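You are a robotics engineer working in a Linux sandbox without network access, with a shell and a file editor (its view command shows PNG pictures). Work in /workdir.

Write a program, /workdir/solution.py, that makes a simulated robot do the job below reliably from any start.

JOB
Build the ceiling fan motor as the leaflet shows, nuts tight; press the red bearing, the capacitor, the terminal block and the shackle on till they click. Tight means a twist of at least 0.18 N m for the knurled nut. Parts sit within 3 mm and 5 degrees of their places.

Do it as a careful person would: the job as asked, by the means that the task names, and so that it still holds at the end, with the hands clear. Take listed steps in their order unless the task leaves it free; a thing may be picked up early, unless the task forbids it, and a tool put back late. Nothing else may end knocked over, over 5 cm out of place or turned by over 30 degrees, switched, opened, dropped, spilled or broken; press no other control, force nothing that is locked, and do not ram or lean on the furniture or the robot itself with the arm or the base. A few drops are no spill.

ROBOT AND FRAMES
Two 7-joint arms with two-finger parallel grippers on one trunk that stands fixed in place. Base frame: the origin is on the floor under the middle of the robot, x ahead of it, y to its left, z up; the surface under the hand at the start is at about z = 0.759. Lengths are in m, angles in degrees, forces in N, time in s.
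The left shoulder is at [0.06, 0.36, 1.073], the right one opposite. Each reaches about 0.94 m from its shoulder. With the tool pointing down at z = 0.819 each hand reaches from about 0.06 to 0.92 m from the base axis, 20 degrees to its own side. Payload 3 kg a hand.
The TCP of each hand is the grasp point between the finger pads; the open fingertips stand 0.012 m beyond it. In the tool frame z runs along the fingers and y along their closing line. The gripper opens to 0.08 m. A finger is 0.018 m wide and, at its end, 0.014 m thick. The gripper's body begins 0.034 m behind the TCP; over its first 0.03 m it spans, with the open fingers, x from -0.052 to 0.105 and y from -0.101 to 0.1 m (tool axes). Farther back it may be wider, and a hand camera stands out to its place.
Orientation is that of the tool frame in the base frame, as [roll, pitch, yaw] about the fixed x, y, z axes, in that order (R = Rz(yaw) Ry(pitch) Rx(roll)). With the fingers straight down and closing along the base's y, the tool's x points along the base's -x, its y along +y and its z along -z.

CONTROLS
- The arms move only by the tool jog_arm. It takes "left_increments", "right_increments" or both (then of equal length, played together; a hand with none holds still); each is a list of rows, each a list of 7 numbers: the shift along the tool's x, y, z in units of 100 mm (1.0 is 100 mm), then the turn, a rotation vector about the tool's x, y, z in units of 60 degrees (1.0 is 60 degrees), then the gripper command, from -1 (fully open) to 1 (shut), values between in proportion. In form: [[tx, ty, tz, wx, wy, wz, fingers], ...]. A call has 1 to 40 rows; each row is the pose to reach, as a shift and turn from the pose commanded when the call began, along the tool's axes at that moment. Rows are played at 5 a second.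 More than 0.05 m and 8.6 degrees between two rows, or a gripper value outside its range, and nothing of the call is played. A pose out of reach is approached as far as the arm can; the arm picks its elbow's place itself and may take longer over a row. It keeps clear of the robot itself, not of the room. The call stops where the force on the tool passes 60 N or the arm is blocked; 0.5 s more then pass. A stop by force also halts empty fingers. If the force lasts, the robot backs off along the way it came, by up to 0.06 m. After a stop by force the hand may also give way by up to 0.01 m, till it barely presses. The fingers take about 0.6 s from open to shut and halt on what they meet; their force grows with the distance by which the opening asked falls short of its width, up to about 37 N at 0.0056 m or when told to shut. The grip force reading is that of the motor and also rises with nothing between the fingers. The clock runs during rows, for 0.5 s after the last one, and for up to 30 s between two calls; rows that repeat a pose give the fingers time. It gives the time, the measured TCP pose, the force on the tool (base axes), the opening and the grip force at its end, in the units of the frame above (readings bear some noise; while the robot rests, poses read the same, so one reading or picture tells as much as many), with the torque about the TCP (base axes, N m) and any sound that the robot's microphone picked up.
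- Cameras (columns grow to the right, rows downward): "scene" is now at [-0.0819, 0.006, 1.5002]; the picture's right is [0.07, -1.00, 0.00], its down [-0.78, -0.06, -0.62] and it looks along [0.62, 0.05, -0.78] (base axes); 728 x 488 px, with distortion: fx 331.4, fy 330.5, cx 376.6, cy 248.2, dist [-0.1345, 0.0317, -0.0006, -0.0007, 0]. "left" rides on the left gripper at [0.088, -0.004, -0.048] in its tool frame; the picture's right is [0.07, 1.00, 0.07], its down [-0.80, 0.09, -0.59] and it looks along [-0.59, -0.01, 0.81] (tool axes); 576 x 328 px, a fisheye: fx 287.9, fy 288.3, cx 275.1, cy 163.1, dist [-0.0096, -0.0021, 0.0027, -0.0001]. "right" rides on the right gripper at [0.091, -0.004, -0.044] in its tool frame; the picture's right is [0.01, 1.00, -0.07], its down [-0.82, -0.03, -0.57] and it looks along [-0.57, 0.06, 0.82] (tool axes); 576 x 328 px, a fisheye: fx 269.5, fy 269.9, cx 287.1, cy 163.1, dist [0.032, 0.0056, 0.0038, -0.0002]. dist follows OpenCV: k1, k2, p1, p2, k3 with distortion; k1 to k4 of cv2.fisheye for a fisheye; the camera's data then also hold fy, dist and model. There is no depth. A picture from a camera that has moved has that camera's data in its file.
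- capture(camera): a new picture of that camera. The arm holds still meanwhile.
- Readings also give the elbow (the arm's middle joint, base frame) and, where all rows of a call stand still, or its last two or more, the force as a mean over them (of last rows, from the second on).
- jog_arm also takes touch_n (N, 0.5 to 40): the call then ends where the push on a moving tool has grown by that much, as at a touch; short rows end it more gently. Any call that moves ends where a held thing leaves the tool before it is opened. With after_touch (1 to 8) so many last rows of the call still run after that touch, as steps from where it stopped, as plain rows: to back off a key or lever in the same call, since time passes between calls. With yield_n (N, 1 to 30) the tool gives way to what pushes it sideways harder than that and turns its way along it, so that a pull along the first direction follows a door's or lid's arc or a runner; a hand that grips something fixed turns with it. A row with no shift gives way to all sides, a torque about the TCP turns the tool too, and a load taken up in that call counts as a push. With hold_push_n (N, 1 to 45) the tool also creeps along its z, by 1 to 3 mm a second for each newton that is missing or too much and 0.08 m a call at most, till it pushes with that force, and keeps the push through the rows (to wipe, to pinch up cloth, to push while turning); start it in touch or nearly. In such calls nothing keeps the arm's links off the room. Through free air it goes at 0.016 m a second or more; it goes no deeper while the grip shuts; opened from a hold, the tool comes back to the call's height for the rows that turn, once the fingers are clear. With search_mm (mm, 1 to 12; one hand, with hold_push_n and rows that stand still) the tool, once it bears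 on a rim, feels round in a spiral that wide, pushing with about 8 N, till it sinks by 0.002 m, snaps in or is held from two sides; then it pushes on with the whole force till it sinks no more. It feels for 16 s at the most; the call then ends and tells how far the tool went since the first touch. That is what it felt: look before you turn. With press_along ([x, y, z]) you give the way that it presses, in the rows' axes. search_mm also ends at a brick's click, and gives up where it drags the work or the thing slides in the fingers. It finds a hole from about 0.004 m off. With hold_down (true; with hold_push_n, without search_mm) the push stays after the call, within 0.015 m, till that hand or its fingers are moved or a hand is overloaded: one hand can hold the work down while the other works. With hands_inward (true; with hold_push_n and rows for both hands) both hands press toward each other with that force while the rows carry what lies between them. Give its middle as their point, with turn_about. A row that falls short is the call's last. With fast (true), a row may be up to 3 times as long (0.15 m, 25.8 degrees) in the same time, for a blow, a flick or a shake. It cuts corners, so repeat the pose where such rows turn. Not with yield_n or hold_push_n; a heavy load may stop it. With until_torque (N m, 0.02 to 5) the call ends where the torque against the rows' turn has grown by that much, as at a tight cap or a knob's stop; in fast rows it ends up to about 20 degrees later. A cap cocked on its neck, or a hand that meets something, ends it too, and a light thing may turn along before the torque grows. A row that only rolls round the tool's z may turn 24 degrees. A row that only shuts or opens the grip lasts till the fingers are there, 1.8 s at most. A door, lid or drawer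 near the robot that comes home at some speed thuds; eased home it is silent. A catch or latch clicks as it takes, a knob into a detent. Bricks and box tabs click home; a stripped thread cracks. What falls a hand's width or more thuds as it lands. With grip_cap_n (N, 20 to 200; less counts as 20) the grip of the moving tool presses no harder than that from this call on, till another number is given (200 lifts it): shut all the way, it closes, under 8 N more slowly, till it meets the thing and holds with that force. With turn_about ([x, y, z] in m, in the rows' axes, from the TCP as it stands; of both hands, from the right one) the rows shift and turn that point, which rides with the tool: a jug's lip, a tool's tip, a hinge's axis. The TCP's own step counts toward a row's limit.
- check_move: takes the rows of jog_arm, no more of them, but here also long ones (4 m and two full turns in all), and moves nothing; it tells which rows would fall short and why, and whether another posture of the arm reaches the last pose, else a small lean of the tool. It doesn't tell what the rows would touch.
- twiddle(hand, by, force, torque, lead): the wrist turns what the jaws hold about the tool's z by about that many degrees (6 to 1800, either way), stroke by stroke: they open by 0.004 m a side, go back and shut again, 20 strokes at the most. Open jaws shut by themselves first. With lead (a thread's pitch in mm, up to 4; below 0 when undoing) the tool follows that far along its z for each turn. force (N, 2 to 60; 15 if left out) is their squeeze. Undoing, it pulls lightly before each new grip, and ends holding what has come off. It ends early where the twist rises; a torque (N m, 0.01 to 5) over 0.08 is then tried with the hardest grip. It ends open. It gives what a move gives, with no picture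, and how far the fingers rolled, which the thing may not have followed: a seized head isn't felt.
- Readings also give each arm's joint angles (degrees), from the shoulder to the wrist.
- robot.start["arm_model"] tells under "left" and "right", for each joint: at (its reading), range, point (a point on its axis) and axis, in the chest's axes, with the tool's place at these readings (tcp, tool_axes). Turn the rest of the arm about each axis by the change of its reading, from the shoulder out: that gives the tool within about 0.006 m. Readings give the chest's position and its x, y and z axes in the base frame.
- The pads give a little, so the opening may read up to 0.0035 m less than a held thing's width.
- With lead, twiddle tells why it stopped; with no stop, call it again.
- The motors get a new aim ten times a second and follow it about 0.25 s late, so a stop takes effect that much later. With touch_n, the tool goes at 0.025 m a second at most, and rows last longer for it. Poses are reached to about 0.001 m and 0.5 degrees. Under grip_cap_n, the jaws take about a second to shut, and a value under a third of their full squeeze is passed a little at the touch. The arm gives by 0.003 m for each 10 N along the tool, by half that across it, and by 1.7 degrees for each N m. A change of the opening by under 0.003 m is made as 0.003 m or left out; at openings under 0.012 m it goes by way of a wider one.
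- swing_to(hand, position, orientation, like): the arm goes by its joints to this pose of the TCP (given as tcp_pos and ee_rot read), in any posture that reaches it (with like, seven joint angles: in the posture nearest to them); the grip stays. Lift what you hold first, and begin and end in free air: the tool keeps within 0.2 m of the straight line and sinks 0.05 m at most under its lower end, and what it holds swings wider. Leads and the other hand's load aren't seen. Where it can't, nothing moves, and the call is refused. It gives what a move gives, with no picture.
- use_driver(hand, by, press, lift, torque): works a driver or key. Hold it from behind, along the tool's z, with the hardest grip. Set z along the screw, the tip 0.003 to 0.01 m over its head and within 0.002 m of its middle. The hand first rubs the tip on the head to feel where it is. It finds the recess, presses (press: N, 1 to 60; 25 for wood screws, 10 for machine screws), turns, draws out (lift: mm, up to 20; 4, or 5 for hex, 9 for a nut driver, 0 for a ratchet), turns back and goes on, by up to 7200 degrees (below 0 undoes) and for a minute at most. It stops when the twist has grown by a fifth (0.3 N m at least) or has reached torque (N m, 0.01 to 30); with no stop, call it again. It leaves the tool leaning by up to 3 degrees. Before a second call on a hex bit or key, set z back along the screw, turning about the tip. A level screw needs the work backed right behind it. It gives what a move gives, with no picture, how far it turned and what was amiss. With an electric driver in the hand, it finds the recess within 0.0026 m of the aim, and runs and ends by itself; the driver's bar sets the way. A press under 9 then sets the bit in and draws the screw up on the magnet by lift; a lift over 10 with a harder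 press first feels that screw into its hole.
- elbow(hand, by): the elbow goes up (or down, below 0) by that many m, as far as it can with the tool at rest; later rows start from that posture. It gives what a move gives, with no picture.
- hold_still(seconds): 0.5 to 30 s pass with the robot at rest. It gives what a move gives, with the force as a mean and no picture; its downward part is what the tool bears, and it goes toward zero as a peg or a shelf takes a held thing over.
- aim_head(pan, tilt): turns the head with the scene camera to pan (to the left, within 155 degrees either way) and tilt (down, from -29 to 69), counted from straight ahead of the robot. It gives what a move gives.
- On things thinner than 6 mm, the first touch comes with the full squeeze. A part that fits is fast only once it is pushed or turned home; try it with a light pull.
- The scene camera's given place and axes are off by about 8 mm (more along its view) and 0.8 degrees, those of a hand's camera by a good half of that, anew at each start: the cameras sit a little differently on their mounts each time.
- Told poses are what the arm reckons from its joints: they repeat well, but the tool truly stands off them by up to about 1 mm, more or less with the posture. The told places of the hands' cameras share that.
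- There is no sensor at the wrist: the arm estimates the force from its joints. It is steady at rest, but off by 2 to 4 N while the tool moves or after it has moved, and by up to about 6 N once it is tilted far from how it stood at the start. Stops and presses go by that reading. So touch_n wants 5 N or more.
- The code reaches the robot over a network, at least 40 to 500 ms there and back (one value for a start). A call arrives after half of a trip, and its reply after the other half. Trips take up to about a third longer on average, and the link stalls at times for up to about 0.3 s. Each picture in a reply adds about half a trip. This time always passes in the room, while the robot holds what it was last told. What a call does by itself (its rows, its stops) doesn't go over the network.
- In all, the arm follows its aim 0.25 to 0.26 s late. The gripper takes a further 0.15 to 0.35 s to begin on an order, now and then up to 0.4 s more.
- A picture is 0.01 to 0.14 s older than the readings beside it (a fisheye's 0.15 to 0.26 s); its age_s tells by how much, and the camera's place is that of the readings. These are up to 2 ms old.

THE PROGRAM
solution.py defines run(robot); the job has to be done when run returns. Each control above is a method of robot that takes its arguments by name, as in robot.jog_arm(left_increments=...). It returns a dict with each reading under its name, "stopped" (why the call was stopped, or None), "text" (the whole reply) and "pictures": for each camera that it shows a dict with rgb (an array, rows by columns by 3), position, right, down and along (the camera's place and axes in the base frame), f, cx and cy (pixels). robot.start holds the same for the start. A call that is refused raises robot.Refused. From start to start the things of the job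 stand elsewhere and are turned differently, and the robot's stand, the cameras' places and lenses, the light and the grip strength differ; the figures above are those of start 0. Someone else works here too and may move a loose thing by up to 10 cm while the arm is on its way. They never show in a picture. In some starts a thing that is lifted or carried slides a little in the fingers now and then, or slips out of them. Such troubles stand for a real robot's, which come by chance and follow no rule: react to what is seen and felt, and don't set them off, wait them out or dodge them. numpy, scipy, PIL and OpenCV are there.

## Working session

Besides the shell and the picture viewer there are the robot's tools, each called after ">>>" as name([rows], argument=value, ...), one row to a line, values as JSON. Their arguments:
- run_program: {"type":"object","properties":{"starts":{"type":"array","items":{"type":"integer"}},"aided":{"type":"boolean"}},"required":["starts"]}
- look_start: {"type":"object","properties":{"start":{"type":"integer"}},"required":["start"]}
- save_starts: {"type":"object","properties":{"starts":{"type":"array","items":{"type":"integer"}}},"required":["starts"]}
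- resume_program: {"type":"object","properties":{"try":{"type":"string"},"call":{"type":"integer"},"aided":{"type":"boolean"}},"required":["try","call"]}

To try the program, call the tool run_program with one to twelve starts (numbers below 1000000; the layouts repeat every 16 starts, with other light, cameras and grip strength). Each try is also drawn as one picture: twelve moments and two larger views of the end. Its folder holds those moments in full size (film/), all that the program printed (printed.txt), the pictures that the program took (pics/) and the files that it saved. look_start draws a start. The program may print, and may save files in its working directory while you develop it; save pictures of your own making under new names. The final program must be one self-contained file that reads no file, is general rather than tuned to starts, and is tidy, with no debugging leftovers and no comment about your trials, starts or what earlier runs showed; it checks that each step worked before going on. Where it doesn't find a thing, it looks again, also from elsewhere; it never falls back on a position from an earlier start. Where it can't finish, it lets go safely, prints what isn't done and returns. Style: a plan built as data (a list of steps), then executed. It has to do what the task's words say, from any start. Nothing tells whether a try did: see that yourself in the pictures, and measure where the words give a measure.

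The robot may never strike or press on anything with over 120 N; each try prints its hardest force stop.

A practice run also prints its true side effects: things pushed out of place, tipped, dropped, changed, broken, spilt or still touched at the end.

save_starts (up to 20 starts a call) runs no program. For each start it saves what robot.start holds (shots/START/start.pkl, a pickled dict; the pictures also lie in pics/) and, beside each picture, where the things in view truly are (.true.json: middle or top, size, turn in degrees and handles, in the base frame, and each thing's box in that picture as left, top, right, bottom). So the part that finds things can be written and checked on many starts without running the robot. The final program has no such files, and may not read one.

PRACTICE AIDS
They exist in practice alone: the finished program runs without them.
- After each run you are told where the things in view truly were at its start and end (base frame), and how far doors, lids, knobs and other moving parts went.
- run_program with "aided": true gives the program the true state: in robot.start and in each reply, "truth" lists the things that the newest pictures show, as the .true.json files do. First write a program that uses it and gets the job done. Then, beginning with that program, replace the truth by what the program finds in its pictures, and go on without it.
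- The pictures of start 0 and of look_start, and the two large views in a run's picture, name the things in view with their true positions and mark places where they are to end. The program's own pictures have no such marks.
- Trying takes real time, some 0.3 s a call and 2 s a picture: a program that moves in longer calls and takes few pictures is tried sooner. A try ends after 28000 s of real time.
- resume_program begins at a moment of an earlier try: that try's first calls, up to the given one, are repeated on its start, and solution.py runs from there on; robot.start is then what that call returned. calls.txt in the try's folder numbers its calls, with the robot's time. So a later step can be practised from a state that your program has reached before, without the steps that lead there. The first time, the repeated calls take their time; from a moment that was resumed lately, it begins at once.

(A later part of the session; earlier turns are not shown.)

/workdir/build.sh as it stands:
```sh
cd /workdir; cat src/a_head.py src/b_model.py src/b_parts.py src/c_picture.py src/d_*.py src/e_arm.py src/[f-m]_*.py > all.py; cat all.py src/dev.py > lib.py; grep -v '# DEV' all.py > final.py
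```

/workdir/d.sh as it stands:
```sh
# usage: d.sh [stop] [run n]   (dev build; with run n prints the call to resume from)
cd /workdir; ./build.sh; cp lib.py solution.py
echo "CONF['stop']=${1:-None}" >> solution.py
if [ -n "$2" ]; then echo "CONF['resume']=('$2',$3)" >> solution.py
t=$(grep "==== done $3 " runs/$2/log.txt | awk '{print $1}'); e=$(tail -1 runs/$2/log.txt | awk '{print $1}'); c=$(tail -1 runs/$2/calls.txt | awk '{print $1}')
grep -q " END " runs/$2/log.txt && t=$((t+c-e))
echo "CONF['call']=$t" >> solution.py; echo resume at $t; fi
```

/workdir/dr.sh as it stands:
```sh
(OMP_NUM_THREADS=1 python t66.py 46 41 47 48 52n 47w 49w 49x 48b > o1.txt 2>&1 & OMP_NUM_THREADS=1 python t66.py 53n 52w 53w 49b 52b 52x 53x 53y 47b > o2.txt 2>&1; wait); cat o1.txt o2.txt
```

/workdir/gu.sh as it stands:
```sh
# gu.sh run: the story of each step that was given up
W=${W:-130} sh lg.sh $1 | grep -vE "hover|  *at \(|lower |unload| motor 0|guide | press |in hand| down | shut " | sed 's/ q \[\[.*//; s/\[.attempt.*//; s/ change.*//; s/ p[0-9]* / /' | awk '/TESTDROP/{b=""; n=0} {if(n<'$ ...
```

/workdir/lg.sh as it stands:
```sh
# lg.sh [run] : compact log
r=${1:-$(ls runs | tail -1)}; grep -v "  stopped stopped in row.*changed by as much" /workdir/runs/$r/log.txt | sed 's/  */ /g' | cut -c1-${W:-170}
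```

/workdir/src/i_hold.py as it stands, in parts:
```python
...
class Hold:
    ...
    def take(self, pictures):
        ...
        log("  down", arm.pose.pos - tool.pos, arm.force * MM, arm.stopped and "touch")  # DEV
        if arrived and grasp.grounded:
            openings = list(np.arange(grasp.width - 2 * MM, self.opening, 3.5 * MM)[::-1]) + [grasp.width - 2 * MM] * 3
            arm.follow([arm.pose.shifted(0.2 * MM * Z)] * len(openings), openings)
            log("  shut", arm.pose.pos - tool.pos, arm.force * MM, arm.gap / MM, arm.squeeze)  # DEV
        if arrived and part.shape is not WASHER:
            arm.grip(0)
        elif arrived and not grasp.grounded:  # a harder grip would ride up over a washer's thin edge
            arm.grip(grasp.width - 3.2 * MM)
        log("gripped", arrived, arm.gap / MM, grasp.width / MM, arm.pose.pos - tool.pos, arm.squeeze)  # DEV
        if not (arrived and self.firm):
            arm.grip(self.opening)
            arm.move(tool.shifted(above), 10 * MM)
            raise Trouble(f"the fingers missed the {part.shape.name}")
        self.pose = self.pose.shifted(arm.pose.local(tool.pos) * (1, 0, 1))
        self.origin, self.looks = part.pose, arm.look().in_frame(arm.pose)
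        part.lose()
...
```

```bash
cd /workdir; W=170 sh lg.sh 051_start94 | grep -vE " at \(|motor|guide|unload" | sed 's/ q \[\[.*//; s/ change.*//; s/yaws.*rise/rise/' | cut -c1-130
```

```text
 423 715 p4 examine washer 0.67 (584.8 173.7 782.5) tilt 0.00 yaw 2.77
 423 715 p4 stick 0.18 (-0.7 -0.2 -1.0)
 423 715 p4 plan washer left cost 17.75 pitch 22.00 open 35.00 rise 6.14 base 6.20 sweep 0.00
 426 728 p5 hover 0.71 (-0.1 0.1 0.0) 1.61 (-0.2 0.0 0.0)
 428 732 p5 down (-0.4 0.2 -0.2) (-0.2 -2.2 -0.6) None
 429 734 p5 gripped True 17.10 18.00 (0.1 0.4 -0.0) 18.50
 434 740 p7 in hand 0.75 (0.0 0.0 0.0) 0.00 0.75
 437 746 p7 lower 7 (-0.0 -0.3 0.9) F (0.2 -1.8 -0.6) 
 447 760 p9 inspect 0.62 0.61 (-0.2 -0.8 0.8) tilt 1.05 yaw 0.16 
 447 760 p9 ==== done 8 put on washer 1
 455 774 p11 examine washer 0.74 (577.3 219.9 781.2) tilt 0.00 yaw 1.51
 455 774 p11 stick 0.17 (1.2 1.2 -1.0)
 455 774 p11 plan washer left cost 4.65 pitch 0.00 open 35.00 rise 11.73 base 0.00 sweep 0.00
 459 781 p12 hover 0.65 (-0.1 0.0 0.0) 0.47 (-0.4 0.0 0.0)
 462 786 p12 down (0.3 0.1 -0.4) (-1.9 -1.1 0.1) None
 463 788 p12 gripped True 17.10 18.00 (0.2 0.1 -0.3) 18.60
 468 794 p14 SLID 0.69 (0.0 0.0 1.0) 0.00 0.50
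 476 807 p14 lower 7 (0.2 -0.4 6.8) F (-0.6 -1.2 -0.2) 
 478 811 p14 lower 7 (0.6 0.8 0.5) F (1.7 -0.3 0.0) 
 489 826 p16 inspect 0.64 0.62 (0.7 1.2 -0.4) tilt 0.99 yaw 0.25 
 489 826 p16 ==== done 9 put on washer 2
 496 840 p18 examine washer 0.72 (532.1 164.0 782.5) tilt 0.00 yaw 0.80
 496 840 p18 stick 0.13 (4.5 3.0 -1.0)
 496 840 p18 plan washer left cost 28.15 pitch 30.00 open 29.00 rise 9.57 base 15.00 sweep 0.00
 500 851 p19 hover 0.72 (-0.1 -0.0 0.0) -0.25 (0.0 0.0 0.0)
 503 856 p19 down (0.4 -0.1 0.4) (-0.3 -0.7 -1.0) None
 504 858 p19 gripped True 17.10 18.00 (0.4 -0.2 0.5) 18.10
 509 863 p21 SLID 0.64 (1.2 0.0 0.1) -13.37 0.63
 515 872 p21 lower 7 (0.4 -0.3 10.7) F (0.3 -1.3 -1.8) 
 517 875 p21 lower 7 (-0.3 0.1 10.8) F (0.8 -2.7 -2.0) 
 519 879 p21 lower 7 (0.1 0.0 11.0) F (0.2 -1.4 -0.9) 
 521 883 p21 lower 7 (0.3 -0.8 0.1) F (2.0 -3.1 -1.1) 
 531 898 p23 inspect 0.59 0.60 (0.6 -1.3 -0.5) tilt 3.35 yaw 0.32 
 531 898 p23 ==== done 10 put on washer 3
 538 908 p25 examine washer 0.76 (533.4 218.5 781.1) tilt 0.00 yaw -1.11
 538 908 p25 stick 0.16 (-1.1 -3.1 0.0)
 538 908 p25 plan washer left cost 9.58 pitch 0.00 open 39.80 rise 11.73 base 1.20 sweep -2.40
 541 914 p26 hover 0.65 (-0.3 0.2 0.0) 1.37 (-0.7 0.1 0.0)
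 543 918 p26 down (0.3 -0.5 -0.2) (-0.5 -2.0 0.2) None
 544 920 p26 gripped True 17.10 18.00 (0.4 -0.5 -0.1) 19.60
 549 928 p28 in hand 0.32 (0.0 0.0 0.0) 0.00 0.32
 557 940 p28 lower 7 (-0.0 0.1 -0.0) F (-0.9 -1.3 -1.0) 
 568 956 p30 inspect 0.59 0.57 (-0.5 0.6 1.6) tilt 21.54 yaw -1.09 
 568 956 p30 ==== done 11 put on washer 4
 577 970 p30 END [('lower housing', [499.6, 14.7, 827.8])]
```

```bash
cd /workdir; sed -i 's/arm.grip(grasp.width - 3.2 \* MM)/arm.grip(grasp.width - 4.5 * MM)/' src/i_hold.py; ./d.sh None; rm -rf src_052; cp -r src src_052; rm -rf runs/0[0-3]*/pics runs/0[0-2]*/p runs/049*/pics; df -h . | tail -1; sh dr.sh | cut -c1-110 | tail -24
```

```text
/dev/vda        252G   15G   68G  18% /
46 red bearing [  5. -43. -11.] low -24.6 tilt 32 detour left c4 w35 op52 gr0 sw0 rise0 -> tilt 0 2s
41 nut [  6. 371. -29.] low -41.5 tilt 90 detour left c33 w25 op80 gr0 sw-24 rise0 -> tilt 0 3s
47 nut [61. 12. 33.] low 20.5 tilt 90 detour right c4 w25 op36 gr0 sw0 rise0 -> tilt 0 2s
48 nut [27. 91. 20.] low 7.6 tilt 90 detour left c7 w25 op42 gr0 sw0 rise0 -> tilt 0 2s
52n nut [ -2. 118. -29.] low -40.7 tilt 66 detour left c11 w29 op46 gr0 sw0 rise0 -> tilt 66 5s
47w washer [ 69. 127. -49.] low -49.8 tilt 0 direct left c42 w18 op35 gr1 sw0 rise11 -> tilt 0 2s
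49w washer [ 91. 151. -40.] low -40.6 tilt 0 direct left c30 w18 op35 gr0 sw0 rise5 -> tilt 0 3s
49x washer [ 68. 113. -50.] low -51.0 tilt 0 detour left c26 w18 op25 gr1 sw0 rise0 -> tilt 0 6s
48b terminal block [ 37.  10. -18.] low -36.0 tilt 83 detour None 2s
53n nut [30. 86. 17.] low 5.4 tilt 66 detour left c18 w27 op44 gr1 sw0 rise2 -> tilt 0 1s
52w washer [ 64. 142. -35.] low -41.5 tilt 37 detour left c22 w18 op29 gr1 sw0 rise0 -> tilt 0 3s
53w washer [-45.  83.   8.] low 6.7 tilt 0 direct left c42 w18 op29 gr1 sw0 rise0 -> tilt 0 2s
49b terminal block [84. -1. 21.] low 8.9 tilt 112 detour left c14 w31 op48 gr0 sw0 rise0 -> tilt 112 4s
52b terminal block [  66. -111.  -38.] low -50.5 tilt 150 detour left c24 w32 op39 gr0 sw0 rise0 -> tilt 151 0
52x washer [ 56. 105. -41.] low -42.0 tilt 0 detour None 26s
53x washer [-60. 264. -43.] low -44.2 tilt 0 direct left c40 w18 op35 gr1 sw0 rise10 -> tilt 0 2s
53y washer [ 54. 163. -34.] low -35.4 tilt 0 direct right c6 w18 op29 gr0 sw0 rise3 -> tilt 0 5s
47b terminal block [-134. -353.  -35.] low -49.9 tilt 22 detour right c19 w21 op38 gr0 sw0 rise0 -> tilt 0 1s
```

```bash
cd /workdir && ls && ./d.sh None && wc solution.py && diff -rq src src_052
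```

```text
all.py
build.sh
cal0.py
cs.sh
d.sh
dat.py
data
dims.py
dr.sh
e.py
e1.py
e2.py
e3.py
e4.py
e5.py
ed.py
exp
f.sh
final.py
final_041.py
final_048.py
geo.py
gu.sh
items.pkl
lg.sh
lib.py
lp.py
mc.sh
meas0.py
mont.py
o1.txt
o2.txt
pics
prep.py
pv.py
runs
sec.sh
shots
solution.py
src
src_041
src_043
src_045
src_048
src_050
src_052
start0
t1.py
t10.py
t100.py
t11.py
t12.py
t13.py
t14.py
t2.py
t20.py
t21.py
t22.py
t23.py
t24.py
t25.py
t26.py
t27.py
t3.py
t30.py
t31.py
t32.py
t33.py
t34.py
t35.py
t36.py
t37.py
t4.py
t40.py
t41.py
t42.py
t43.py
t44.py
t45.py
t46.py
t47.py
t48.py
t49.py
t5.py
t50.py
t51.py
t52.py
t53.py
t54.py
t55.py
t56.py
t57.py
t58.py
t59.py
t6.py
t60.py
t61.py
t62.py
t63.py
t64.py
t65.py
t66.py
t67.py
t68.py
t69.py
t7.py
t70.py
t71.py
t72.py
t73.py
t74.py
t75.py
t76.py
t77.py
t78.py
t79.py
t8.py
t80.py
t81.py
t82.py
t83.py
t84.py
t85.py
t86.py
t87.py
t88.py
t89.py
t9.py
t90.py
t91.py
t92.py
t93.py
t94.py
t95.py
t96.py
t97.py
t98.py
t99.py
v
v0.pkl
v1.pkl
v2.pkl
w.sh
wb.py
x.sh
zoom.py
  2531  16056 132466 solution.py
```

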